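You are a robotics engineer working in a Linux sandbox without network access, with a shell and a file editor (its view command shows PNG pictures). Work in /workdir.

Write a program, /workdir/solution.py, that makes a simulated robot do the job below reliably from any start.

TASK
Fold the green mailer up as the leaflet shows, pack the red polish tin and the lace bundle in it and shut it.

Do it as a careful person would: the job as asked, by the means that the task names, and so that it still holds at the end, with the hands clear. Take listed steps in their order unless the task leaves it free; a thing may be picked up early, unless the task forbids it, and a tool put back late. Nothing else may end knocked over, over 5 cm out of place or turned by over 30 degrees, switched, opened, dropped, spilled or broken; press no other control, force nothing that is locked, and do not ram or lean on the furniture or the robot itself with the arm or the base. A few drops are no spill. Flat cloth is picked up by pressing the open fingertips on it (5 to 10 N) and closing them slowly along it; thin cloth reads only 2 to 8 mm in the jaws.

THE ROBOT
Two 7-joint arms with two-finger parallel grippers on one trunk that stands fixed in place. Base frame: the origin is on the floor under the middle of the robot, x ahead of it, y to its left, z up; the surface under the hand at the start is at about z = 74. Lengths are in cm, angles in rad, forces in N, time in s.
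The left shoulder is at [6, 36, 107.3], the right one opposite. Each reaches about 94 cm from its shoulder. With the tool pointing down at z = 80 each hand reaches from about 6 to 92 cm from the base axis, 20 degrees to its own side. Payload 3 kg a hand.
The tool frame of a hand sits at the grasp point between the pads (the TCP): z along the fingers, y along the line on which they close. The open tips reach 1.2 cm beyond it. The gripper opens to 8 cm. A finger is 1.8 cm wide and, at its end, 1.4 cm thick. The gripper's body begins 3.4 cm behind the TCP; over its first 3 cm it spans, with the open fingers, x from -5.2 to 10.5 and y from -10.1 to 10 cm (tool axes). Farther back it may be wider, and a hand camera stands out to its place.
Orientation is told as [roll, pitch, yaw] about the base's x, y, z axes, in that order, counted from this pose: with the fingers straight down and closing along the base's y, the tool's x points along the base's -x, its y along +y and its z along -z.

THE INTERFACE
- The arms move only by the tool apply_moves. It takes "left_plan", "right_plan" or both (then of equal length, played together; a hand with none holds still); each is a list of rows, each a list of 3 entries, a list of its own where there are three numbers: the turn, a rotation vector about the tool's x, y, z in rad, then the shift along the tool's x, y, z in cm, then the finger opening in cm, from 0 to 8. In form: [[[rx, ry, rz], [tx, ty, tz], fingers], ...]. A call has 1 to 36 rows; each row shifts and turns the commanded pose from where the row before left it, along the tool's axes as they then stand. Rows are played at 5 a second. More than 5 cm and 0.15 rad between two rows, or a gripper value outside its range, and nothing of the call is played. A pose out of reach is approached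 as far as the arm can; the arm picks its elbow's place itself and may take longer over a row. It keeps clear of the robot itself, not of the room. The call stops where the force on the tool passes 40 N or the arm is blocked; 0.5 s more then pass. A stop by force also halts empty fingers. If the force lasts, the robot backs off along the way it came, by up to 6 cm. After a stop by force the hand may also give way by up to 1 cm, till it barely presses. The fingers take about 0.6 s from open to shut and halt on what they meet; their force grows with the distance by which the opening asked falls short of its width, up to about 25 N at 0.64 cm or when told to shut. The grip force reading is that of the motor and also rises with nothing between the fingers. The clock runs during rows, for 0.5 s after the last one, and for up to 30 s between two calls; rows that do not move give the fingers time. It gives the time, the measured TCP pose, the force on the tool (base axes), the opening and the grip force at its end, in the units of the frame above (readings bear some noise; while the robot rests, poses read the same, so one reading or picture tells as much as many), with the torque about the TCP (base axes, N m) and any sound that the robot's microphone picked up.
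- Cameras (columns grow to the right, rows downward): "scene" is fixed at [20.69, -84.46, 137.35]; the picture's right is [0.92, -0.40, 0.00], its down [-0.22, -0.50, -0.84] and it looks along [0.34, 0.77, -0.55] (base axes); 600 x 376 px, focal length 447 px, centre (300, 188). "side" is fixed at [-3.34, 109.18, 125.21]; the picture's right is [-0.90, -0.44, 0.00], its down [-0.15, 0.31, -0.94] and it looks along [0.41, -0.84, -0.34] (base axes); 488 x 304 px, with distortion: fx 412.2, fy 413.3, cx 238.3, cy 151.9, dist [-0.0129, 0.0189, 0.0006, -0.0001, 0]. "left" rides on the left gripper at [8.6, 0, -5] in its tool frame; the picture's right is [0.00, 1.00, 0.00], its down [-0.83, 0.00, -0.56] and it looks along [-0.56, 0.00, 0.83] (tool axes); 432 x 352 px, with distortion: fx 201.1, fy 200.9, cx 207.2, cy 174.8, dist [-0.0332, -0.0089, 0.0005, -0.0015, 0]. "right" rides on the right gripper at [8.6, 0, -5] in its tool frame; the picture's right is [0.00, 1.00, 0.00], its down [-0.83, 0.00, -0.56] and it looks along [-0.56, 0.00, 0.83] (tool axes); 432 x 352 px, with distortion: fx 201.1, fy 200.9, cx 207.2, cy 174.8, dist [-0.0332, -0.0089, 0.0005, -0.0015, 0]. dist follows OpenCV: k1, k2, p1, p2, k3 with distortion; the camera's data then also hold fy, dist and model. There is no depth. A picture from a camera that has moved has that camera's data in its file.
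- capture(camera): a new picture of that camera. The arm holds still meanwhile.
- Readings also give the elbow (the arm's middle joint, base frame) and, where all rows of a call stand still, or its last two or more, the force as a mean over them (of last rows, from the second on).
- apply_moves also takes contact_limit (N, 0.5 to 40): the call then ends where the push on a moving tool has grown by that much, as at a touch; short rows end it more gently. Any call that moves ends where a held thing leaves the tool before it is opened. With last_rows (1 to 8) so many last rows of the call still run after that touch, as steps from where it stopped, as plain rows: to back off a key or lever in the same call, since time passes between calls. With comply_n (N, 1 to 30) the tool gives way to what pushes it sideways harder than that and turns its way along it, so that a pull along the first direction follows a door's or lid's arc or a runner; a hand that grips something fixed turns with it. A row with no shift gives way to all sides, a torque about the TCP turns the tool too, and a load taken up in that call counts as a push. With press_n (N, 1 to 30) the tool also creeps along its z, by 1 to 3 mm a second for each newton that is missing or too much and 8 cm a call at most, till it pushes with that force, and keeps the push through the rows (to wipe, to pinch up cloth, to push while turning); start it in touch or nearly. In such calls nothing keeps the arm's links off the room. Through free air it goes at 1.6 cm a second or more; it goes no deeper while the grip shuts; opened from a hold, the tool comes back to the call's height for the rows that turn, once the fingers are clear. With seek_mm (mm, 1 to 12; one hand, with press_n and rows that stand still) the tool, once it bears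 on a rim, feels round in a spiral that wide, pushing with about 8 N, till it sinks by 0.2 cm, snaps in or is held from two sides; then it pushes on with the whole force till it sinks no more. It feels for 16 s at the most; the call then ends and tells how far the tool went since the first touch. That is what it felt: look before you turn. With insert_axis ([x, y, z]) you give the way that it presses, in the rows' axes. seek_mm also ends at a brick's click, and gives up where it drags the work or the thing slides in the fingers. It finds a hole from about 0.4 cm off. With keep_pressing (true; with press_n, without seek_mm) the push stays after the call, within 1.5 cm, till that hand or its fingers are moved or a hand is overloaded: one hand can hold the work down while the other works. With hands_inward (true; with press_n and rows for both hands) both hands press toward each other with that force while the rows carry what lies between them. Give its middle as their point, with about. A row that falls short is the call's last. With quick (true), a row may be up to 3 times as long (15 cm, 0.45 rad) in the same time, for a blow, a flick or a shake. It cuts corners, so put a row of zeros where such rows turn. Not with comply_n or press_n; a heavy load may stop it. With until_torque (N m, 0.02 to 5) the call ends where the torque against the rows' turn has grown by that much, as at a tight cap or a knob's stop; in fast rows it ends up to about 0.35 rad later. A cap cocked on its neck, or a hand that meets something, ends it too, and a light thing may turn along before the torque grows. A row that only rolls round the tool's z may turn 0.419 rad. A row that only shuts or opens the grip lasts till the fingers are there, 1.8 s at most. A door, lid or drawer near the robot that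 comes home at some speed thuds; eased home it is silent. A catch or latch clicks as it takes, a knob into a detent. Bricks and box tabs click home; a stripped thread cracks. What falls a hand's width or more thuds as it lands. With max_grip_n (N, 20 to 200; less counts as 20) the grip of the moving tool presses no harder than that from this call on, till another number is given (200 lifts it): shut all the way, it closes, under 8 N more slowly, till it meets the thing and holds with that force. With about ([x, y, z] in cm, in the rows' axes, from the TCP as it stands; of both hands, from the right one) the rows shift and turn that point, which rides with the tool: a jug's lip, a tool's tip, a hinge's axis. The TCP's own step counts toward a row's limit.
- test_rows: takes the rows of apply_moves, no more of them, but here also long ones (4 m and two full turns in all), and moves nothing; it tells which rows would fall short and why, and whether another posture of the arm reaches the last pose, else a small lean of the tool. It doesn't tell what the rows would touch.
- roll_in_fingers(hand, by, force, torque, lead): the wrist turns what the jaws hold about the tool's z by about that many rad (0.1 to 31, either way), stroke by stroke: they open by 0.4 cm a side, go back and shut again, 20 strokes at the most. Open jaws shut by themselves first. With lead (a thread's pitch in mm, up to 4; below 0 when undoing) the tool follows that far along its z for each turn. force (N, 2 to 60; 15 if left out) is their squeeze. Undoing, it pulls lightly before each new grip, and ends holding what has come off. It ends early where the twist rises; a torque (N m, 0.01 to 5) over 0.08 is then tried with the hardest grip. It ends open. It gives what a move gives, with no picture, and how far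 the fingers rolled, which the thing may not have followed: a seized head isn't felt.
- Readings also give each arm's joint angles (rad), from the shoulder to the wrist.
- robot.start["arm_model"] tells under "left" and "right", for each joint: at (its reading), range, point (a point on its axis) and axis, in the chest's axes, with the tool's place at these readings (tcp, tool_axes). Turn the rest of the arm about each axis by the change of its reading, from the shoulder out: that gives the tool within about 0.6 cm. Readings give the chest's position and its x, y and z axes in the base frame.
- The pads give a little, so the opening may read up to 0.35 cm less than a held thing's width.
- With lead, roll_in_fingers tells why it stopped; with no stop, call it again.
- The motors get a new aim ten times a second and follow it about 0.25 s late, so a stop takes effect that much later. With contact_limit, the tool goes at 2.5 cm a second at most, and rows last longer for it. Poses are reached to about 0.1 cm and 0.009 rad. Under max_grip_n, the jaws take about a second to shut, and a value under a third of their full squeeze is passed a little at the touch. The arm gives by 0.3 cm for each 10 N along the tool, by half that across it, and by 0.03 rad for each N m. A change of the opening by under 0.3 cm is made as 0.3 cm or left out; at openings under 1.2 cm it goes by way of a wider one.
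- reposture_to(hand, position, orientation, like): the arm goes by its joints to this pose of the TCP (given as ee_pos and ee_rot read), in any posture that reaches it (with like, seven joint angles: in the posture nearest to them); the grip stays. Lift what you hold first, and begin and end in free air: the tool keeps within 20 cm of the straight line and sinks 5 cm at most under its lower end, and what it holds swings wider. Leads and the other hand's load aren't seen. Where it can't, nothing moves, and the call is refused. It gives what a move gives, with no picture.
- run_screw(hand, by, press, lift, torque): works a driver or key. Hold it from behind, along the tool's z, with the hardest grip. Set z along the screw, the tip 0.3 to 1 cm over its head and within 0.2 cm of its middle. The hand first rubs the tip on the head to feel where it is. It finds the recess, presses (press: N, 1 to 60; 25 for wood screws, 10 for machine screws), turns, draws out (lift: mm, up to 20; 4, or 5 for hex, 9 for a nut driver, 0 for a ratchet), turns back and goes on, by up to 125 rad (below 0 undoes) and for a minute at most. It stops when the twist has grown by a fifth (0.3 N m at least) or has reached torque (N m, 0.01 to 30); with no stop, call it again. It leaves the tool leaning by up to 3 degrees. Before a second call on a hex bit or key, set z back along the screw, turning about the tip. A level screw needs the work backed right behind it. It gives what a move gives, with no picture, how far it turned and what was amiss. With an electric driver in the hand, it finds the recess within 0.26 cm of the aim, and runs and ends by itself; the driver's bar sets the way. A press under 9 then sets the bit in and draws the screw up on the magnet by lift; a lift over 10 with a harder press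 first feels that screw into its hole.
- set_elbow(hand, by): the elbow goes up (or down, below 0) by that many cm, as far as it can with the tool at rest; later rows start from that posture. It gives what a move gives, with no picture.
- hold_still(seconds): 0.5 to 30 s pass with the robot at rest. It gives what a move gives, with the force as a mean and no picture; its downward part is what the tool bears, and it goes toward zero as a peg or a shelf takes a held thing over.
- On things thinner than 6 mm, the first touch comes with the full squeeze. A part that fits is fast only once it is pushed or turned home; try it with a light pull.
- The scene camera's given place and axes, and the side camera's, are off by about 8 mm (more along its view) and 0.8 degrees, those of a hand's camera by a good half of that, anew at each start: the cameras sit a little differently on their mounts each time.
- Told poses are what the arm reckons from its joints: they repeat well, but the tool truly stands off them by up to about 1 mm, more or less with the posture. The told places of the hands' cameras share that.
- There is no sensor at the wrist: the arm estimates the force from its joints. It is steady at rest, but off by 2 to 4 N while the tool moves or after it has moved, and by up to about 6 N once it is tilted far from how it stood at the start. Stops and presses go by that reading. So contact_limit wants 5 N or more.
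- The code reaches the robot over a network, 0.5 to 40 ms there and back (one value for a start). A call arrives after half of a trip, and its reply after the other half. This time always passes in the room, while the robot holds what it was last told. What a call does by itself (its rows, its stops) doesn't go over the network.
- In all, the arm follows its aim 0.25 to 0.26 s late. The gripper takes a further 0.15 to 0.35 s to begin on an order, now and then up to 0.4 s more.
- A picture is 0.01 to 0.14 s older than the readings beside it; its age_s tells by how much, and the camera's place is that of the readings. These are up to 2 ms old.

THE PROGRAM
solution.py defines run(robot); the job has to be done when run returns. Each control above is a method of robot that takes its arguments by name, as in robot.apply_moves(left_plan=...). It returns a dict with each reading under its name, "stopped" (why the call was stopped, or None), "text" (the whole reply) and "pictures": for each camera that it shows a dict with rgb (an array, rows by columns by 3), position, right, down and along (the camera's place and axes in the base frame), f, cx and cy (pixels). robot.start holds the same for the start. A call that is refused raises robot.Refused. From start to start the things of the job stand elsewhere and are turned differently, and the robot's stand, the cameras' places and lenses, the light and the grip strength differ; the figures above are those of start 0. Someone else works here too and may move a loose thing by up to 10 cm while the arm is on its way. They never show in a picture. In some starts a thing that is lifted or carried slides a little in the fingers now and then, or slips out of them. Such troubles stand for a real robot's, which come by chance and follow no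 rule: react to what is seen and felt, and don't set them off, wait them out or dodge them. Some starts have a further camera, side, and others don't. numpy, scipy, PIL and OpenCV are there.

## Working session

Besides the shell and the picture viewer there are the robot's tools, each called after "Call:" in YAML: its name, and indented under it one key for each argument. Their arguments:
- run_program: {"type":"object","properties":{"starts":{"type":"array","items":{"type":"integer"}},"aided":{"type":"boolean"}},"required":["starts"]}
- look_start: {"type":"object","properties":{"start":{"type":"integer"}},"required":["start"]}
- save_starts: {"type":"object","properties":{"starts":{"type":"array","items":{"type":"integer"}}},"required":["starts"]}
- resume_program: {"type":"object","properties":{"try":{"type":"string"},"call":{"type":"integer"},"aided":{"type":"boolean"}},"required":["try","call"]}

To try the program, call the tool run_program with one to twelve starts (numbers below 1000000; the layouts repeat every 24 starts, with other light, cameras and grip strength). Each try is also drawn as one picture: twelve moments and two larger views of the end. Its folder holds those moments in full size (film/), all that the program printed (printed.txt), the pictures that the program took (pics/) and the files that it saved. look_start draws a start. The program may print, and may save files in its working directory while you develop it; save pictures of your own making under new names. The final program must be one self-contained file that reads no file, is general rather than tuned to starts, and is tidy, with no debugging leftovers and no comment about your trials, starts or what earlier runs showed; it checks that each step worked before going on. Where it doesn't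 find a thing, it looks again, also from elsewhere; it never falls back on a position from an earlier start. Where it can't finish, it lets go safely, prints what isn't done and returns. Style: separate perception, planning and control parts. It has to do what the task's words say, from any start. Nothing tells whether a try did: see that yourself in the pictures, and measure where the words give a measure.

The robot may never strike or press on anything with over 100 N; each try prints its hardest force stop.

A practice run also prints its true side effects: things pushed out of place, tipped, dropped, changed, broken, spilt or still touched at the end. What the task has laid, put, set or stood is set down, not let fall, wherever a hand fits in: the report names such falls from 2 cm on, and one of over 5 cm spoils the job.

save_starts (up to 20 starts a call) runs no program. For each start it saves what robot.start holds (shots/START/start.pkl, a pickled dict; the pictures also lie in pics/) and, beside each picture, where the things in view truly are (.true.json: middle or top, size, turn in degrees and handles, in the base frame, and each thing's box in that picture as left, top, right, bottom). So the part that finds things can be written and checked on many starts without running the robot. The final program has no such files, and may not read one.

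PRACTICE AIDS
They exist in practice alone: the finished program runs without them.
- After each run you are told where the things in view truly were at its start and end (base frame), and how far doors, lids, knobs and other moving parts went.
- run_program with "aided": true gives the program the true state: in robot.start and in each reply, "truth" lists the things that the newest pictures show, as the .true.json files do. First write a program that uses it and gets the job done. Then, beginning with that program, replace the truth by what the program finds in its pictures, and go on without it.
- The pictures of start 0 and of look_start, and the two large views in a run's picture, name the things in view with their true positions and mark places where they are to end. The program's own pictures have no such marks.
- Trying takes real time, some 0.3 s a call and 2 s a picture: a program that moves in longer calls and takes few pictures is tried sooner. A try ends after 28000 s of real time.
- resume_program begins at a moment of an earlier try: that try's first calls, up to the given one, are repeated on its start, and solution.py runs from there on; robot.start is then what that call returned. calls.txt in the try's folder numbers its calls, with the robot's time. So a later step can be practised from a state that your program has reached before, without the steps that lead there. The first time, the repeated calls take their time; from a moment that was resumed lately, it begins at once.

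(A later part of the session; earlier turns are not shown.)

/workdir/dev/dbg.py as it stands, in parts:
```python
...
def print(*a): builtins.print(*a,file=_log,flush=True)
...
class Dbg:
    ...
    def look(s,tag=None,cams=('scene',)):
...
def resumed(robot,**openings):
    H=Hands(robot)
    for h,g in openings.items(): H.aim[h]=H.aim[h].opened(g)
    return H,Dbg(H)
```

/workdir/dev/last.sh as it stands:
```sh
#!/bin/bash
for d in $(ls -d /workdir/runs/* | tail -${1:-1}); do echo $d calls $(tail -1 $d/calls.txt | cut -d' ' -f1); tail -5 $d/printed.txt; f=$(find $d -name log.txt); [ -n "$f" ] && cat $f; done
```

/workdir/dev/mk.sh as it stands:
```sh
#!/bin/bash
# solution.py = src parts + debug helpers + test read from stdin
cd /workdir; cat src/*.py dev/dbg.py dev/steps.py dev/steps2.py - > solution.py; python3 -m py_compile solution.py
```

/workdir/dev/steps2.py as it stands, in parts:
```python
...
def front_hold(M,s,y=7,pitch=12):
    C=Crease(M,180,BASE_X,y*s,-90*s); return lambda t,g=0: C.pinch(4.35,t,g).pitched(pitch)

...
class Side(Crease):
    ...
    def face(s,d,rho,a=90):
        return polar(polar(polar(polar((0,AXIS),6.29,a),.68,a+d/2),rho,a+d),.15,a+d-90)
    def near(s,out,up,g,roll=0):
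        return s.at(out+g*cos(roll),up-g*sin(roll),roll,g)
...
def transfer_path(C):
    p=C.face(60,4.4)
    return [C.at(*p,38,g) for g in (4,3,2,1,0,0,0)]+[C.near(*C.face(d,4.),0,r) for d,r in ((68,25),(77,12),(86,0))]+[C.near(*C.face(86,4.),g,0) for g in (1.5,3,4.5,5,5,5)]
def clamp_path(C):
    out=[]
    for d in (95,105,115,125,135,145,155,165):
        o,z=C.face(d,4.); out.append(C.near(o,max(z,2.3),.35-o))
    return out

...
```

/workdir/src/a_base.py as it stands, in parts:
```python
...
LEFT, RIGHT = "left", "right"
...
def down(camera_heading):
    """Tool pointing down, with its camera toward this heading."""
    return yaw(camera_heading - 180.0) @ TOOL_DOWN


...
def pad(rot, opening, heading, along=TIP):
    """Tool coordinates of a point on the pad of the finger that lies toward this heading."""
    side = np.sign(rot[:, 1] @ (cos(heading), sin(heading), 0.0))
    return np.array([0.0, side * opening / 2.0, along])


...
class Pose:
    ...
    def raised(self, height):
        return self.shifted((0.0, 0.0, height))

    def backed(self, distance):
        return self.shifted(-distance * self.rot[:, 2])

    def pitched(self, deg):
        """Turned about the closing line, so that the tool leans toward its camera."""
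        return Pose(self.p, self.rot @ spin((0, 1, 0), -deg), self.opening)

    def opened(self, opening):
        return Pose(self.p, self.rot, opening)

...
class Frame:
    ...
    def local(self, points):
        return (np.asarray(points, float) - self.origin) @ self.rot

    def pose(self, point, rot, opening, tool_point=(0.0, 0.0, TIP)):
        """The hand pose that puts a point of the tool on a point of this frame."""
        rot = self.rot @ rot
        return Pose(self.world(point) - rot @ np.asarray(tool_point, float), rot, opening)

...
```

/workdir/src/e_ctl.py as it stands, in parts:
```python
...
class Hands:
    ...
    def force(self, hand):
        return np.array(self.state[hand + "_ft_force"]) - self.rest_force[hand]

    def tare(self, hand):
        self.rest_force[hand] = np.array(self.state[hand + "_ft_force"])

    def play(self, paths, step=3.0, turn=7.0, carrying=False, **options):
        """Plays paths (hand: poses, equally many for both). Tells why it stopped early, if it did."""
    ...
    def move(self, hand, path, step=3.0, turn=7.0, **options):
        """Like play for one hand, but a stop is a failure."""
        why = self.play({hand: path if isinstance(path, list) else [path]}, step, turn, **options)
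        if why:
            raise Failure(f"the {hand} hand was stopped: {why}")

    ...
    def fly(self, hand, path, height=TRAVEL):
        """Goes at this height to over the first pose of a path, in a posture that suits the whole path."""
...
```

```bash
cd /workdir && dev/last.sh | sed 's/ rbe=-2[0-9]//; s/ riw=8//; s/ rwt=6//' | grep -v '^\[\]'
```

```text
/workdir/runs/051_start13 calls 200
ears | bw=84 fw=89 | 46.8 10.3 z74.2 yaw0 tilt0 | L[1 2 2]/0.00 R[ 2 -1 -1]/0.29 t170
   fly left 0.62 0.20 [-0.73 -0.17  0.2   2.35  0.89  1.55  0.64]
astride | bw=84 fw=89 lbe=-20 | 46.8 10.2 z74.2 yaw0 tilt0 | L[-1  0  0]/7.99 R[ 0 -1  0]/0.29 t181
ear1 | bw=92 fw=90 lbe=99 | 46.8 10.2 z74.2 yaw0 tilt0 | L[ 0  2 -2]/3.02 R[ 0 -3  0]/0.29 t184
free | bw=88 fw=90 lbe=50 | 46.8 10.2 z74.2 yaw0 tilt0 | L[ 0 -1  1]/3.02 R[0 0 1]/0.29 t186
   fly left 0.49 0.08 [-1.82  1.18  2.05  2.36 -0.96  1.6   0.64]
behind | bw=86 fw=89 lbe=50 | 46.8 10.2 z74.2 yaw0 tilt0 | L[ 1  0 -1]/0.00 R[-1  0  1]/0.29 t200
swept | bw=84 fw=89 lbe=50 lfe=153 | 46.7 10.2 z74.2 yaw1 tilt0 | L[ 2  1 -2]/6.19 R[-2  0  0]/0.29 t204
free | bw=84 fw=89 lbe=50 lfe=78 | 46.8 10.2 z74.2 yaw0 tilt0 | L[ 0  1 -3]/0.00 R[ 0  0 -1]/0.29 t207
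behind | bw=84 fw=89 lbe=50 lfe=78 | 46.8 10.2 z74.2 yaw0 tilt0 | L[ 1 -1 -3]/0.00 R[-2  0  0]/0.29 t210
swept | bw=78 fw=89 lbe=139 lfe=78 | 46.9 10.1 z74.2 yaw0 tilt0 | L[-1  1 -2]/6.12 R[-1 -1  0]/0.29 t212
free | bw=77 fw=89 lbe=72 lfe=78 | 46.8 10.2 z74.2 yaw0 tilt0 | L[ 1  1 -4]/0.00 R[-1  0  0]/0.29 t215
side | bw=77 fw=89 lbe=72 lfe=78 | 46.8 10.2 z74.2 yaw0 tilt0 | L[ 1  1 -4]/0.00 R[-1  0  0]/0.29 t215
   fly left 0.27 0.37 [-1.99  1.23  1.88  2.36 -0.49  1.29  0.31]
tilted | bw=77 fw=83 lbe=72 lfe=78 rbe=-17 row=2 | 46.8 10.0 z76.8 yaw0 tilt10 | L[-1  0 -1]/7.99 R[ 1  1 -1]/0.29 t221
propped | bw=78 fw=89 lbe=72 lfe=78 liw=4 low=10 lwt=4 rbe=-16 row=2 | 46.8 10.2 z74.2 yaw0 tilt0 | L[-1  0 -1]/7.99 R[0 0 0]/0.29 t223
hooked | bw=78 fw=89 lbe=72 lfe=83 liw=8 low=34 lwt=9 rbe=-16 row=2 | 46.8 10.2 z74.2 yaw0 tilt1 | L[-1  1 -1]/7.99 R[ 0 -1  2]/0.29 t225
upright | fw=89 lbe=88 lfe=89 liw=6 low=86 lwt=7 rbe=-16 row=2 | 46.8 10.2 z74.2 yaw0 tilt0 | L[0 2 1]/5.04 R[-2  0  0]/0.29 t228
bent | bw=75 fw=89 lbe=94 lfe=90 liw=13 low=90 lwt=45 row=2 | 46.8 10.1 z74.2 yaw0 tilt0 | L[-1  4  4]/5.04 R[-1 -1 -1]/0.29 t230
closed | bw=75 fw=90 lbe=87 lfe=89 liw=12 low=84 lwt=58 row=2 | 46.8 10.1 z74.2 yaw0 tilt0 | L[-1 -1  3]/0.00 R[ 1  0 -2]/0.29 t232
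level | bw=75 fw=90 lbe=87 lfe=89 liw=18 low=80 lwt=74 row=2 | 46.8 10.2 z74.2 yaw0 tilt0 | L[0 1 1]/0.00 R[ 1  2 -1]/0.29 t234
astride | bw=75 fw=90 lbe=87 lfe=89 liw=18 low=82 lwt=74 row=2 | 46.7 10.2 z74.2 yaw0 tilt0 | L[ 1 -1  0]/5.04 R[0 3 0]/0.29 t236
roll | bw=75 fw=90 lbe=87 lfe=89 liw=27 low=82 lwt=71 row=2 | 46.7 10.2 z74.2 yaw0 tilt0 | L[ 1 -1  1]/4.75 R[0 3 0]/0.29 t238
roll | bw=75 fw=90 lbe=87 lfe=89 liw=27 low=82 lwt=71 row=2 | 46.7 10.2 z74.2 yaw0 tilt0 | L[-2  1 22]/4.75 R[ 1  3 -1]/0.29 t239
lution.py", line 698, in run
    H,D=resumed(robot,left=0,right=0); ears(H,D,1); side(H,D,1,None)
                                                    ~~~~^^^^^^^^^^^^
  File "solution.py", line 694, in side
    for p in K: H.move(me,p,.3); D.look('roll',cams); print([ (k,v) for k,v in H.state.items() if 'sound' in k or 'heard' in k],H.state[me+'_finger_force'])
                ~~~~~~^^^^^^^^^
  File "solution.py", line 285, in move
    raise Failure(f"the {hand} hand was stopped: {why}")
<run_path>.Failure: the left hand was stopped: stopped in row 3 (left hand): the force on the tool passed its limit at 44 N (the readings are from after the stop); the commanded pose is now the measured one
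```

```bash
cd /workdir && python3 - <<'E'
s=open('dev/steps2.py').read()
s=s.replace("for g in (1.5,3,4.5,5,5,5)]","for g in (1.5,3,4.5,6,6.4,6.4,6.4)]")
s=s.replace("""    for d in (95,105,115,125,135,145,155,165):
        o,z=C.face(d,4.); out.append(C.near(o,max(z,2.3),.35-o))""","""    for d,w in ((95,1.8),(105,1.8),(115,1.3),(125,.6),(135,.3),(145,.2),(155,.2),(162,.2),(168,.2),(174,.2)):
        o,z=C.face(d,4.); out.append(C.near(o,max(z,2.3),w-o))""")
s=s.replace("""for p in K: H.move(me,p,.3); D.look('roll',cams); print([ (k,v) for k,v in H.state.items() if 'sound' in k or 'heard' in k],H.state[me+'_finger_force'])""","""for p in K: H.move(me,[p]*2,.3); snd(H,me); D.look('roll',cams)""")
s+='''
def snd(H,me):
    print('    grip',H.state[me+'_finger_force'],[l[:150] for l in H.state['text'].split('\\n') if any(w in l for w in ('sound','heard','click','thud','crack'))])
'''
open('dev/steps2.py','w').write(s)
E
grep -n "" runs/051_start13/calls.txt | sed -n '184,200p' | cut -d: -f2 | tr '\n' ';'
dev/mk.sh <<'E'
@guarded
def run(robot):
    H,D=resumed(robot,left=5,right=0); M=D.look('s',('scene','left')); C=Side(M,1); me=LEFT; cams=('scene',me)
    H.move(me,transfer_path(C)[-4:],.7); D.look('astride',cams)
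    for p in clamp_path(C): H.move(me,[p]*2,.3); snd(H,me); D.look('roll',cams)
    H.move(me,[H.aim[me].opened(0)]*5); snd(H,me); D.look('clamp',cams)
E
```

```text
184 230.1 s capture;185 232.0 s apply_moves;186 232.0 s capture;187 232.0 s capture;188 233.7 s apply_moves;189 233.7 s capture;190 233.7 s capture;191 236.0 s apply_moves;192 236.0 s capture;193 236.0 s capture;194 237.7 s apply_moves;195 237.7 s capture;196 237.7 s capture;197 238.8 s apply_moves;198 238.8 s capture;199 238.8 s capture;200 240.1 s apply_moves;
```

Call:
resume_program:
  try: "051_start13"
  call: 193
  aided: true

```text
start 13: the program ran to its end; ended at 255 s after 39 calls; force stops 0; side effects: wm box front is still touched; wm box left side is still touched; wm box left inner is still touched; picture: runs/052_start13/film.png
truly, at the start (base frame, cm): green mailer middle [51.3, 9.3, 74.1], turned -83.0 degrees; red polish tin middle [58.0, 37.8, 75.0], turned -47.0 degrees; green mailer inside top [51.7, 9.4, 74.3], turned -83.0 degrees; lace bundle middle [46.5, -24.9, 74.8], turned -71.0 degrees; green mailer right back ear middle [61.3, -1.5, 74.1], turned to 0.0 degrees (shut 90.0, open 0.0); green mailer right inner wall middle [53.7, -10.4, 74.1], turned to 0.0 degrees (shut 90.0, open 0.0); green mailer right wall top middle [53.3, -7.0, 74.1], turned to 0.0 degrees (shut 90.0, open 0.0); green mailer right lid wing middle [70.0, 0.5, 74.1], turned to 0.0 degrees (shut 90.0, open 0.0); green mailer right outer wall middle [52.8, -3.6, 74.1], turned to -0.0 degrees (shut 90.0, open 0.0); green mailer left inner wall middle [48.8, 29.1, 74.1], turned to 0.0 degrees (shut 90.0, open 0.0); green mailer left wall top middle [49.2, 25.7, 74.1], turned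 to 0.0 degrees (shut 90.0, open 0.0); green mailer left back ear middle [58.4, 22.3, 74.1], turned to 0.0 degrees (shut 90.0, open 0.0); green mailer left outer wall middle [49.7, 22.2, 74.1], turned to -0.0 degrees (shut 90.0, open 0.0); leaflet middle [84.8, -32.5, 87.3], turned -77.0 degrees; green mailer left lid wing middle [67.3, 22.4, 74.1], turned to 0.0 degrees (shut 90.0, open 0.0); green mailer right front ear middle [44.1, -3.6, 74.1], turned to -0.0 degrees (shut 90.0, open 0.0)
truly, at the end (base frame, cm): green mailer middle [46.7, 10.2, 74.2], turned -90.0 degrees; red polish tin middle [58.0, 37.8, 75.0], turned -47.0 degrees; green mailer inside top [47.1, 10.2, 74.3], turned -90.0 degrees; lace bundle middle [46.5, -24.9, 74.8], turned -71.0 degrees; green mailer left inner wall middle [46.7, 19.3, 77.7], turned to 122.5 degrees (shut 90.0, open 0.0); green mailer left outer wall middle [46.7, 20.0, 77.3], turned to 90.5 degrees (shut 90.0, open 0.0); green mailer left front ear middle [43.5, 19.6, 77.2], turned to 90.0 degrees (shut 90.0, open 0.0); green mailer left wall top middle [46.7, 19.6, 80.6], turned to 55.8 degrees (shut 90.0, open 0.0); green mailer left back ear middle [50.4, 19.7, 77.6], turned to 90.1 degrees (shut 90.0, open 0.0); green mailer right front ear middle [41.1, -1.9, 77.2], turned to -0.6 degrees (shut 90.0, open 0.0); green mailer front wall middle [41.1, 10.1, 77.3], turned to 89.7 degrees (shut 90.0, open 0.0); green mailer right outer wall middle [46.8, -2.8, 74.3], turned to 2.4 degrees (shut 90.0, open 0.0); green mailer right wall top middle [46.8, -6.3, 74.5], turned to 5.7 degrees (shut 90.0, open 0.0); green mailer back wall middle [52.9, 10.2, 77.3], turned to 80.0 degrees (shut 90.0, open 0.0); green mailer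 left lid wing middle [54.4, 21.2, 85.8], turned to 0.2 degrees (shut 90.0, open 0.0); green mailer right back ear middle [53.6, -1.7, 77.0], turned to -15.6 degrees (shut 90.0, open 0.0)
truly, parts that move: green mailer right back ear turns from 90 (shut) to 0 (open) degrees: 0 at the start, -20.6 to 0 on the way, -15.6 at the end; green mailer right inner wall turns from 90 (shut) to 0 (open) degrees: 0 at the start, 0 to 7.7 on the way, 7.7 at the end; green mailer right wall top turns from 90 (shut) to 0 (open) degrees: 0 at the start, 0 to 5.7 on the way, 5.7 at the end; green mailer right lid wing turns from 90 (shut) to 0 (open) degrees: 0 at the start, 0 to 0.5 on the way, 0.5 at the end; green mailer right outer wall turns from 90 (shut) to 0 (open) degrees: -0 at the start, -0 to 2.4 on the way, 2.4 at the end; green mailer left inner wall turns from 90 (shut) to 0 (open) degrees: 0 at the start, 0 to 122.5 on the way, 122.5 at the end; green mailer left wall top turns from 90 (shut) to 0 (open) degrees: 0 at the start, -0.1 to 74.3 on the way, 55.8 at the end; green mailer left back ear turns from 90 (shut) to 0 (open) degrees: 0 at the start, -20.5 to 139 on the way, 90.1 at the end
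```

```bash
cd /workdir && dev/last.sh | sed 's/ rbe=-[12][0-9]//; s/ riw=8//; s/ rwt=6//'
```

```text
/workdir/runs/052_start13 calls 232
s | bw=75 fw=90 lbe=87 lfe=89 liw=18 low=82 lwt=74 row=2 | 46.7 10.2 z74.1 yaw0 tilt0 | L[1 0 1]/5.04 R[0 3 0]/0.29 t236
astride | bw=76 fw=90 lbe=87 lfe=89 liw=19 low=82 lwt=74 row=2 | 46.7 10.2 z74.2 yaw0 tilt0 | L[ 1 -1  2]/6.48 R[1 3 0]/0.29 t238
    grip 0.7 []
roll | bw=76 fw=90 lbe=87 lfe=89 liw=29 low=82 lwt=70 row=2 | 46.7 10.2 z74.2 yaw0 tilt0 | L[-1  0  4]/6.19 R[1 2 0]/0.29 t239
    grip 0.8 []
roll | bw=76 fw=90 lbe=87 lfe=89 liw=48 low=83 lwt=60 row=2 | 46.8 10.2 z74.2 yaw0 tilt0 | L[0 1 4]/6.23 R[1 3 0]/0.29 t240
    grip 0.0 []
roll | bw=76 fw=90 lbe=89 lfe=89 liw=68 low=86 lwt=50 row=2 | 46.7 10.2 z74.1 yaw0 tilt0 | L[2 1 4]/5.54 R[1 2 0]/0.29 t242
    grip 0.4 []
roll | bw=76 fw=90 lbe=88 lfe=89 liw=75 low=87 lwt=52 row=2 | 46.7 10.2 z74.2 yaw0 tilt0 | L[1 1 3]/4.54 R[1 2 0]/0.29 t243
    grip 0.3 []
roll | bw=77 fw=90 lbe=89 lfe=89 liw=77 low=88 lwt=58 row=2 | 46.7 10.2 z74.2 yaw0 tilt0 | L[0 1 3]/3.85 R[0 1 0]/0.29 t244
    grip 2.2 []
roll | bw=77 fw=90 lbe=89 lfe=89 liw=92 low=89 lwt=54 row=2 | 46.7 10.2 z74.1 yaw0 tilt0 | L[-1  1  5]/3.17 R[ 1  1 -1]/0.29 t245
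    grip 2.0 []
roll | bw=78 fw=90 lbe=89 lfe=90 liw=103 low=89 lwt=50 row=2 | 46.7 10.2 z74.2 yaw0 tilt0 | L[0 3 6]/2.77 R[1 1 0]/0.29 t248
    grip 5.9 []
roll | bw=78 fw=90 lbe=89 lfe=90 liw=109 low=89 lwt=50 row=2 | 46.7 10.3 z74.1 yaw0 tilt0 | L[1 0 3]/2.41 R[0 2 0]/0.29 t250
    grip 7.7 []
roll | bw=78 fw=90 lbe=89 lfe=90 liw=111 low=89 lwt=50 row=2 | 46.7 10.3 z74.1 yaw0 tilt0 | L[ 1 -2  7]/2.20 R[0 3 0]/0.29 t251
    grip 9.9 []
roll | bw=79 fw=90 lbe=89 lfe=90 liw=114 low=90 lwt=53 row=2 | 46.7 10.3 z74.1 yaw0 tilt0 | L[-1 -2  7]/1.80 R[1 3 0]/0.29 t253
    grip 18.6 []
clamp | bw=80 fw=90 lbe=90 lfe=90 liw=122 low=90 lwt=56 row=2 | 46.7 10.2 z74.2 yaw0 tilt0 | L[0 4 1]/0.94 R[-1 -3  0]/0.29 t255
```

```bash
cd /workdir && dev/mk.sh <<'E'
@guarded
def run(robot):
    H,D=resumed(robot,left=0,right=0); M=D.look('s',('scene','left')); C=Side(M,1); me=LEFT; cams=('scene',me)
    print(M.local(H.aim[me].p))
    p=C.near(-1.15,2.6,1.5); H.move(me,[H.aim[me].opened(1.5)]*5); D.look('loose',cams); H.move(me,p,.2); H.tare(me); D.look('up',cams)
    for z in (2.4,2.2,2,1.8,1.6,1.4,1.2,1,.8,.6):
        why=H.play({me:[C.near(-1.15,z,1.5)]},.1); snd(H,me); D.look(z,cams)
        if why or H.force(me)[2]>31: print(why); break
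    H.move(me,[H.aim[me].opened(0)]*5); snd(H,me); D.look('clamp',cams); print(H.state['text'])
E
```

```text
(no output)
```

Call:
resume_program:
  try: "052_start13"
  call: 232
  aided: true

```text
start 13: the program ran to its end; ended at 268 s after 35 calls; force stops 0; side effects: wm box front is still touched; wm box left side is still touched; wm box left inner is still touched; wm box left roll is still touched; picture: runs/053_start13/film.png
truly, at the start (base frame, cm): green mailer middle [51.3, 9.3, 74.1], turned -83.0 degrees; red polish tin middle [58.0, 37.8, 75.0], turned -47.0 degrees; green mailer inside top [51.7, 9.4, 74.3], turned -83.0 degrees; lace bundle middle [46.5, -24.9, 74.8], turned -71.0 degrees; green mailer right back ear middle [61.3, -1.5, 74.1], turned to 0.0 degrees (shut 90.0, open 0.0); green mailer right inner wall middle [53.7, -10.4, 74.1], turned to 0.0 degrees (shut 90.0, open 0.0); green mailer right wall top middle [53.3, -7.0, 74.1], turned to 0.0 degrees (shut 90.0, open 0.0); green mailer right lid wing middle [70.0, 0.5, 74.1], turned to 0.0 degrees (shut 90.0, open 0.0); green mailer right outer wall middle [52.8, -3.6, 74.1], turned to -0.0 degrees (shut 90.0, open 0.0); green mailer left inner wall middle [48.8, 29.1, 74.1], turned to 0.0 degrees (shut 90.0, open 0.0); green mailer left wall top middle [49.2, 25.7, 74.1], turned to 0.0 degrees (shut 90.0, open 0.0); green mailer left back ear middle [58.4, 22.3, 74.1], turned to 0.0 degrees (shut 90.0, open 0.0); green mailer left outer wall middle [49.7, 22.2, 74.1], turned to -0.0 degrees (shut 90.0, open 0.0); leaflet middle [84.8, -32.5, 87.3], turned -77.0 degrees; green mailer left lid wing middle [67.3, 22.4, 74.1], turned to 0.0 degrees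 (shut 90.0, open 0.0); green mailer right front ear middle [44.1, -3.6, 74.1], turned to -0.0 degrees (shut 90.0, open 0.0)
truly, at the end (base frame, cm): green mailer middle [46.8, 10.1, 74.2], turned -90.0 degrees; red polish tin middle [58.0, 37.8, 75.0], turned -47.0 degrees; green mailer inside top [47.2, 10.1, 74.3], turned -90.0 degrees; lace bundle middle [46.5, -24.9, 74.8], turned -71.0 degrees; green mailer left outer wall middle [46.7, 19.9, 77.3], turned to 90.4 degrees (shut 90.0, open 0.0); green mailer left inner wall middle [46.7, 19.1, 77.6], turned to 106.8 degrees (shut 90.0, open 0.0); green mailer left front ear middle [43.6, 19.6, 77.2], turned to 90.0 degrees (shut 90.0, open 0.0); green mailer left wall top middle [46.7, 19.6, 80.6], turned to 69.0 degrees (shut 90.0, open 0.0); green mailer left back ear middle [50.3, 19.6, 77.5], turned to 90.0 degrees (shut 90.0, open 0.0); green mailer right front ear middle [41.1, -1.9, 77.2], turned to -0.6 degrees (shut 90.0, open 0.0); green mailer front wall middle [41.1, 10.1, 77.3], turned to 89.5 degrees (shut 90.0, open 0.0); green mailer right outer wall middle [46.8, -2.9, 74.3], turned to 2.4 degrees (shut 90.0, open 0.0); green mailer right wall top middle [46.8, -6.4, 74.5], turned to 5.7 degrees (shut 90.0, open 0.0); green mailer back wall middle [52.8, 10.1, 77.3], turned to 82.5 degrees (shut 90.0, open 0.0); green mailer left lid wing middle [54.0, 21.1, 85.9], turned to 0.2 degrees (shut 90.0, open 0.0); green mailer right back ear middle [53.5, -1.8, 77.1], turned to -15.6 degrees (shut 90.0, open 0.0)
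truly, parts that move: green mailer right back ear turns from 90 (shut) to 0 (open) degrees: 0 at the start, -15.6 to 0 on the way, -15.6 at the end; green mailer right inner wall turns from 90 (shut) to 0 (open) degrees: 0 at the start, 0 to 0 on the way, 0 at the end; green mailer right wall top turns from 90 (shut) to 0 (open) degrees: 0 at the start, 0 to 5.7 on the way, 5.7 at the end; green mailer right lid wing turns from 90 (shut) to 0 (open) degrees: 0 at the start, 0 to 0 on the way, 0 at the end; green mailer right outer wall turns from 90 (shut) to 0 (open) degrees: -0 at the start, -0 to 2.4 on the way, 2.4 at the end; green mailer left inner wall turns from 90 (shut) to 0 (open) degrees: 0 at the start, 0 to 122.5 on the way, 106.8 at the end; green mailer left wall top turns from 90 (shut) to 0 (open) degrees: 0 at the start, 0 to 73.8 on the way, 69 at the end; green mailer left back ear turns from 90 (shut) to 0 (open) degrees: 0 at the start, 0 to 90.8 on the way, 90 at the end
```

```bash
cd /workdir && dev/last.sh | sed 's/ rbe=-[12][0-9]//; s/ riw=8//; s/ rwt=6//' | cut -c1-200
```

```text
/workdir/runs/053_start13 calls 267
s | bw=80 fw=90 lbe=90 lfe=90 liw=122 low=90 lwt=56 row=2 | 46.7 10.2 z74.2 yaw0 tilt0 | L[0 5 1]/0.94 R[-1 -3  0]/0.29 t256
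[-0.97  9.46  3.72]
loose | bw=80 fw=90 lbe=90 lfe=90 liw=118 low=90 lwt=53 row=2 | 46.7 10.3 z74.2 yaw0 tilt0 | L[0 1 0]/1.58 R[0 2 1]/0.29 t257
up | bw=80 fw=90 lbe=90 lfe=90 liw=118 low=90 lwt=53 row=2 | 46.7 10.3 z74.2 yaw0 tilt0 | L[0 0 0]/1.58 R[1 2 1]/0.29 t258
    grip 0.4 []
2.4 | bw=81 fw=90 lbe=90 lfe=90 liw=117 low=90 lwt=54 row=2 | 46.7 10.2 z74.2 yaw0 tilt0 | L[0 1 2]/1.55 R[0 0 1]/0.29 t259
    grip 0.6 []
2.2 | bw=81 fw=90 lbe=90 lfe=90 liw=116 low=90 lwt=55 row=2 | 46.7 10.2 z74.1 yaw0 tilt0 | L[-1  2  6]/1.55 R[1 0 0]/0.29 t260
    grip 0.0 []
2 | bw=81 fw=90 lbe=90 lfe=90 liw=114 low=90 lwt=58 row=2 | 46.7 10.2 z74.2 yaw0 tilt0 | L[-3  1 12]/1.55 R[1 1 0]/0.29 t261
    grip 18.0 []
1.8 | bw=82 fw=90 lbe=90 lfe=90 liw=114 low=90 lwt=66 row=2 | 46.8 10.1 z74.2 yaw0 tilt0 | L[-2  8 16]/0.94 R[ 0 -2  0]/0.29 t263
    grip 1.0 []
1.6 | bw=82 fw=90 lbe=91 lfe=90 liw=109 low=90 lwt=66 row=2 | 46.8 10.1 z74.1 yaw0 tilt0 | L[ 0  6 20]/1.48 R[ 0 -2  0]/0.29 t264
    grip 0.0 []
1.4 | bw=82 fw=90 lbe=91 lfe=90 liw=106 low=90 lwt=69 row=2 | 46.8 10.1 z74.1 yaw0 tilt0 | L[-1  4 23]/1.48 R[ 0 -3  0]/0.29 t264
    grip 0.0 []
1.2 | bw=82 fw=90 lbe=90 lfe=90 liw=106 low=90 lwt=69 row=2 | 46.8 10.1 z74.1 yaw0 tilt0 | L[-2  5 30]/1.48 R[ 0 -3 -1]/0.29 t265
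    grip 0.1 []
1 | bw=82 fw=90 lbe=90 lfe=90 liw=105 low=90 lwt=70 row=2 | 46.8 10.1 z74.1 yaw0 tilt0 | L[-3  7 36]/1.48 R[ 0 -3 -1]/0.29 t266
None
    grip 20.7 []
clamp | bw=82 fw=90 lbe=90 lfe=90 liw=107 low=90 lwt=69 row=2 | 46.8 10.1 z74.1 yaw0 tilt0 | L[-4  7 34]/1.19 R[ 0 -4  0]/0.29 t268
time_s: 268.2
left_ee_pos: [45.76, 19.46, 77.4]
left_ee_rot: [-0.01, -0.009, 0.0]
left_ft_force: [-3.4, 7.7, 33.3]
left_mean force: [-2.67, 8.01, 34.86]
left_wrist_torque: [-0.5, -0.56, 0.23]
left_opening: 1.19
left_finger_force: 20.7
left_joint angles: [-0.988, 1.004, 1.161, 2.463, -1.478, 0.878, 1.323]
left_elbow: [28.0, 55.5, 121.49]
right_ee_pos: [41.08, 2.99, 78.58]
right_ee_rot: [-0.002, -0.21, 1.574]
right_ft_force: [0.2, -3.8, 0.0]
right_mean force: [0.5, -3.05, -0.83]
right_wrist_torque: [-0.21, 0.03, -0.1]
right_opening: 0.29
right_finger_force: 21.5
right_joint angles: [-0.567, 1.382, 1.262, 2.246, -1.637, 1.004, 0.093]
right_elbow: [36.8, -46.29, 110.69]
left joints allow a turn about the tool's z of: [4.887, -0.698]
chest position: [-0.06, -0.03, 107.3]
chest axes: [[1.0, 0.0, 0.0006], [0.0, 1.0, 0.0002], [-0.0006, -0.0002, 1.0]]
```

```bash
cd /workdir
dev/mk.sh <<'E'
@guarded
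def run(robot):
    H,D=resumed(robot,left=0,right=0); M=D.look('s',('scene','left')); C=Side(M,1,-2.5); me=LEFT; ot=RIGHT; cams=('scene',me,ot)
    N=lambda z,g=1.3: C.near(-.35-g/2,z,g).pitched(8)
    H.move(me,[H.aim[me].opened(1.5)]*5); H.move(me,[N(2.9,1.5),N(2.9,1.5)],.4); H.move(me,[N(2.9).opened(0)]*5); D.look('moved',cams); H.tare(me)
    F=front_hold(M,1); H.move(ot,[F(90,4)]*4+[F(90,4).backed(6)]); D.look('front free',cams)
    rot=down(-90); L=lambda x,z: M.pose((x,-4,z),rot,8,pad(rot,8,0))
    H.fly(ot,[L(12,21)],100); H.move(ot,L(12,21)); H.tare(ot)
    for x in (8,6,5,4,3,2): H.move(ot,L(x,21),.7); snd(H,ot); D.look(x,cams[:1])
    H.move(ot,[L(9,21),L(9,25)]); D.look('lid free',cams)
    H.fly(ot,[F(90,5)],100); H.move(ot,[F(90,5).backed(5),F(88,5)],2); H.move(ot,[F(90,1.5)]*3+[F(90)]*4); D.look('front held',cams); snd(H,ot)
    H.move(me,[N(2.9)]*5); 
    for z in (2.5,2.3,2.1,1.9,1.7,1.5,1.3,1.1):
        why=H.play({me:[N(z)]},.1); snd(H,me); D.look(z,cams[:2])
        if why or H.force(me)[2]>28: print(why); break
    H.move(me,[H.aim[me].opened(0)]*5); snd(H,me); D.look('clamp',cams)
    H.move(me,[H.aim[me].raised(1)]+[H.aim[me].raised(1).opened(3)]*5); snd(H,me); D.look('open',cams)
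E
```

```text
(no output)
```

Call:
resume_program:
  try: "052_start13"
  call: 232
  aided: true

```text
start 13: the program ran to its end; ended at 293 s after 64 calls; force stops 0; side effects: wm box front is still touched; wm box left inner is still touched; wm box left roll is still touched; picture: runs/054_start13/film.png
truly, at the start (base frame, cm): green mailer middle [51.3, 9.3, 74.1], turned -83.0 degrees; red polish tin middle [58.0, 37.8, 75.0], turned -47.0 degrees; green mailer inside top [51.7, 9.4, 74.3], turned -83.0 degrees; lace bundle middle [46.5, -24.9, 74.8], turned -71.0 degrees; green mailer right back ear middle [61.3, -1.5, 74.1], turned to 0.0 degrees (shut 90.0, open 0.0); green mailer right inner wall middle [53.7, -10.4, 74.1], turned to 0.0 degrees (shut 90.0, open 0.0); green mailer right wall top middle [53.3, -7.0, 74.1], turned to 0.0 degrees (shut 90.0, open 0.0); green mailer right lid wing middle [70.0, 0.5, 74.1], turned to 0.0 degrees (shut 90.0, open 0.0); green mailer right outer wall middle [52.8, -3.6, 74.1], turned to -0.0 degrees (shut 90.0, open 0.0); green mailer left inner wall middle [48.8, 29.1, 74.1], turned to 0.0 degrees (shut 90.0, open 0.0); green mailer left wall top middle [49.2, 25.7, 74.1], turned to 0.0 degrees (shut 90.0, open 0.0); green mailer left back ear middle [58.4, 22.3, 74.1], turned to 0.0 degrees (shut 90.0, open 0.0); green mailer left outer wall middle [49.7, 22.2, 74.1], turned to -0.0 degrees (shut 90.0, open 0.0); leaflet middle [84.8, -32.5, 87.3], turned -77.0 degrees; green mailer left lid wing middle [67.3, 22.4, 74.1], turned to 0.0 degrees (shut 90.0, open 0.0); green mailer right front ear middle [44.1, -3.6, 74.1], turned to -0.0 degrees (shut 90.0, open 0.0)
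truly, at the end (base frame, cm): green mailer middle [46.7, 10.1, 74.2], turned -90.0 degrees; red polish tin middle [58.0, 37.8, 75.0], turned -47.0 degrees; green mailer inside top [47.1, 10.1, 74.3], turned -90.0 degrees; lace bundle middle [46.5, -24.9, 74.8], turned -71.0 degrees; green mailer left front ear middle [43.5, 19.6, 77.2], turned to 89.5 degrees (shut 90.0, open 0.0); green mailer left outer wall middle [46.7, 20.0, 77.3], turned to 89.4 degrees (shut 90.0, open 0.0); green mailer left inner wall middle [46.7, 18.6, 77.7], turned to 100.3 degrees (shut 90.0, open 0.0); green mailer left wall top middle [46.7, 19.7, 80.6], turned to 66.2 degrees (shut 90.0, open 0.0); green mailer right front ear middle [41.1, -1.9, 77.2], turned to -0.6 degrees (shut 90.0, open 0.0); green mailer left back ear middle [50.2, 19.6, 77.5], turned to 89.4 degrees (shut 90.0, open 0.0); green mailer front wall middle [41.1, 10.1, 77.3], turned to 89.6 degrees (shut 90.0, open 0.0); green mailer right outer wall middle [46.8, -2.9, 74.3], turned to 2.4 degrees (shut 90.0, open 0.0); green mailer right wall top middle [46.8, -6.4, 74.5], turned to 5.7 degrees (shut 90.0, open 0.0); green mailer left lid wing middle [53.2, 21.2, 85.9], turned to 0.2 degrees (shut 90.0, open 0.0); green mailer back wall middle [52.8, 10.1, 77.3], turned to 82.5 degrees (shut 90.0, open 0.0); green mailer right back ear middle [53.5, -1.8, 77.1], turned to -15.6 degrees (shut 90.0, open 0.0)
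truly, parts that move: green mailer right back ear turns from 90 (shut) to 0 (open) degrees: 0 at the start, -15.6 to 0 on the way, -15.6 at the end; green mailer right inner wall turns from 90 (shut) to 0 (open) degrees: 0 at the start, 0 to 0 on the way, 0 at the end; green mailer right wall top turns from 90 (shut) to 0 (open) degrees: 0 at the start, 0 to 5.7 on the way, 5.7 at the end; green mailer right lid wing turns from 90 (shut) to 0 (open) degrees: 0 at the start, 0 to 0.5 on the way, 0.5 at the end; green mailer right outer wall turns from 90 (shut) to 0 (open) degrees: -0 at the start, -0 to 2.4 on the way, 2.4 at the end; green mailer left inner wall turns from 90 (shut) to 0 (open) degrees: 0 at the start, 0 to 122.5 on the way, 100.3 at the end; green mailer left wall top turns from 90 (shut) to 0 (open) degrees: 0 at the start, 0 to 69.5 on the way, 66.2 at the end; green mailer left back ear turns from 90 (shut) to 0 (open) degrees: 0 at the start, 0 to 90.1 on the way, 89.4 at the end
```

```bash
cd /workdir && dev/last.sh | sed 's/ rbe=-[12][0-9]//; s/ riw=8//; s/ rwt=6//' | cut -c1-200 | grep -v '\[\]$'
```

```text
/workdir/runs/054_start13 calls 296
s | bw=80 fw=90 lbe=90 lfe=90 liw=122 low=90 lwt=56 row=2 | 46.7 10.2 z74.2 yaw0 tilt0 | L[0 5 1]/0.94 R[-1 -3  0]/0.29 t256
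moved | bw=81 fw=90 lbe=90 lfe=90 liw=121 low=90 lwt=59 row=2 | 46.7 10.2 z74.2 yaw0 tilt0 | L[1 4 0]/0.90 R[ 0 -3  0]/0.29 t262
front free | bw=81 fw=90 lbe=90 lfe=90 liw=120 low=90 lwt=59 row=2 | 46.7 10.1 z74.2 yaw0 tilt0 | L[ 0 -3  0]/0.90 R[ 1  0 -1]/4.00 t264
8 | bw=81 fw=90 lbe=90 lfe=90 lid=4 liw=120 low=90 lwt=59 | 46.6 10.1 z74.2 yaw0 tilt0 | L[ 0 -2  0]/0.90 R[-1 -2  1]/7.99 t269
6 | bw=81 fw=90 lbe=90 lfe=90 lid=10 liw=120 low=90 lwt=60 | 46.6 10.1 z74.2 yaw0 tilt0 | L[-1 -2  0]/0.90 R[ 2 -1 -1]/7.99 t270
5 | bw=81 fw=90 lbe=90 lfe=90 lid=14 liw=120 low=90 lwt=60 | 46.6 10.1 z74.2 yaw0 tilt1 | L[-1 -2  0]/0.90 R[2 0 0]/7.99 t271
4 | bw=82 fw=90 lbe=90 lfe=90 lid=16 liw=119 low=90 lwt=60 | 46.6 10.1 z74.3 yaw0 tilt1 | L[-1 -1  0]/0.90 R[1 0 0]/7.99 t272
3 | bw=82 fw=90 lbe=90 lfe=90 lid=19 liw=119 low=90 lwt=60 | 46.6 10.1 z74.3 yaw0 tilt2 | L[-1 -2  0]/0.90 R[2 1 0]/7.99 t273
2 | bw=82 fw=90 lbe=90 lfe=90 lid=23 liw=119 low=90 lwt=61 | 46.6 10.1 z74.4 yaw0 tilt2 | L[-1 -2  1]/0.90 R[1 0 1]/7.99 t274
lid free | bw=82 fw=90 lbe=90 lfe=90 lid=7 liw=119 low=90 lwt=61 row=2 | 46.7 10.1 z74.3 yaw0 tilt1 | L[-1 -3 -1]/0.90 R[0 0 0]/7.99 t276
front held | bw=82 fw=90 lbe=90 lfe=90 liw=119 low=90 lwt=61 row=2 | 46.7 10.1 z74.2 yaw1 tilt1 | L[ 1 -2 -3]/0.90 R[-1  0  0]/0.29 t282
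2.5 | bw=82 fw=89 lbe=90 lfe=90 liw=115 low=90 lwt=62 row=2 | 46.7 10.1 z74.1 yaw0 tilt0 | L[-1 -4  1]/1.33 R[-1  2  1]/0.29 t285
2.3 | bw=82 fw=89 lbe=90 lfe=90 liw=112 low=90 lwt=64 row=2 | 46.7 10.1 z74.1 yaw0 tilt0 | L[-1 -2  8]/1.33 R[0 2 0]/0.29 t286
2.1 | bw=82 fw=89 lbe=90 lfe=90 liw=110 low=90 lwt=66 row=2 | 46.7 10.1 z74.1 yaw0 tilt0 | L[-1 -2 10]/1.33 R[0 1 0]/0.29 t286
1.9 | bw=82 fw=89 lbe=90 lfe=90 liw=108 low=90 lwt=69 row=2 | 46.7 10.1 z74.1 yaw0 tilt0 | L[-3 -2 17]/1.33 R[0 1 0]/0.29 t287
1.7 | bw=82 fw=89 lbe=90 lfe=90 liw=108 low=90 lwt=69 row=2 | 46.7 10.1 z74.1 yaw0 tilt0 | L[-3  0 23]/1.30 R[0 2 0]/0.29 t288
1.5 | bw=82 fw=89 lbe=90 lfe=90 liw=107 low=90 lwt=70 row=2 | 46.7 10.1 z74.1 yaw0 tilt0 | L[-3  1 29]/1.30 R[1 2 0]/0.29 t289
None
clamp | bw=82 fw=89 lbe=90 lfe=90 liw=108 low=90 lwt=69 row=2 | 46.7 10.1 z74.1 yaw0 tilt0 | L[-3  0 31]/1.08 R[-1  1  0]/0.29 t291
open | bw=82 fw=90 lbe=89 lfe=90 liw=100 low=89 lwt=66 row=2 | 46.7 10.1 z74.2 yaw0 tilt0 | L[-2 -3  2]/2.99 R[-1  0  1]/0.29 t293
```

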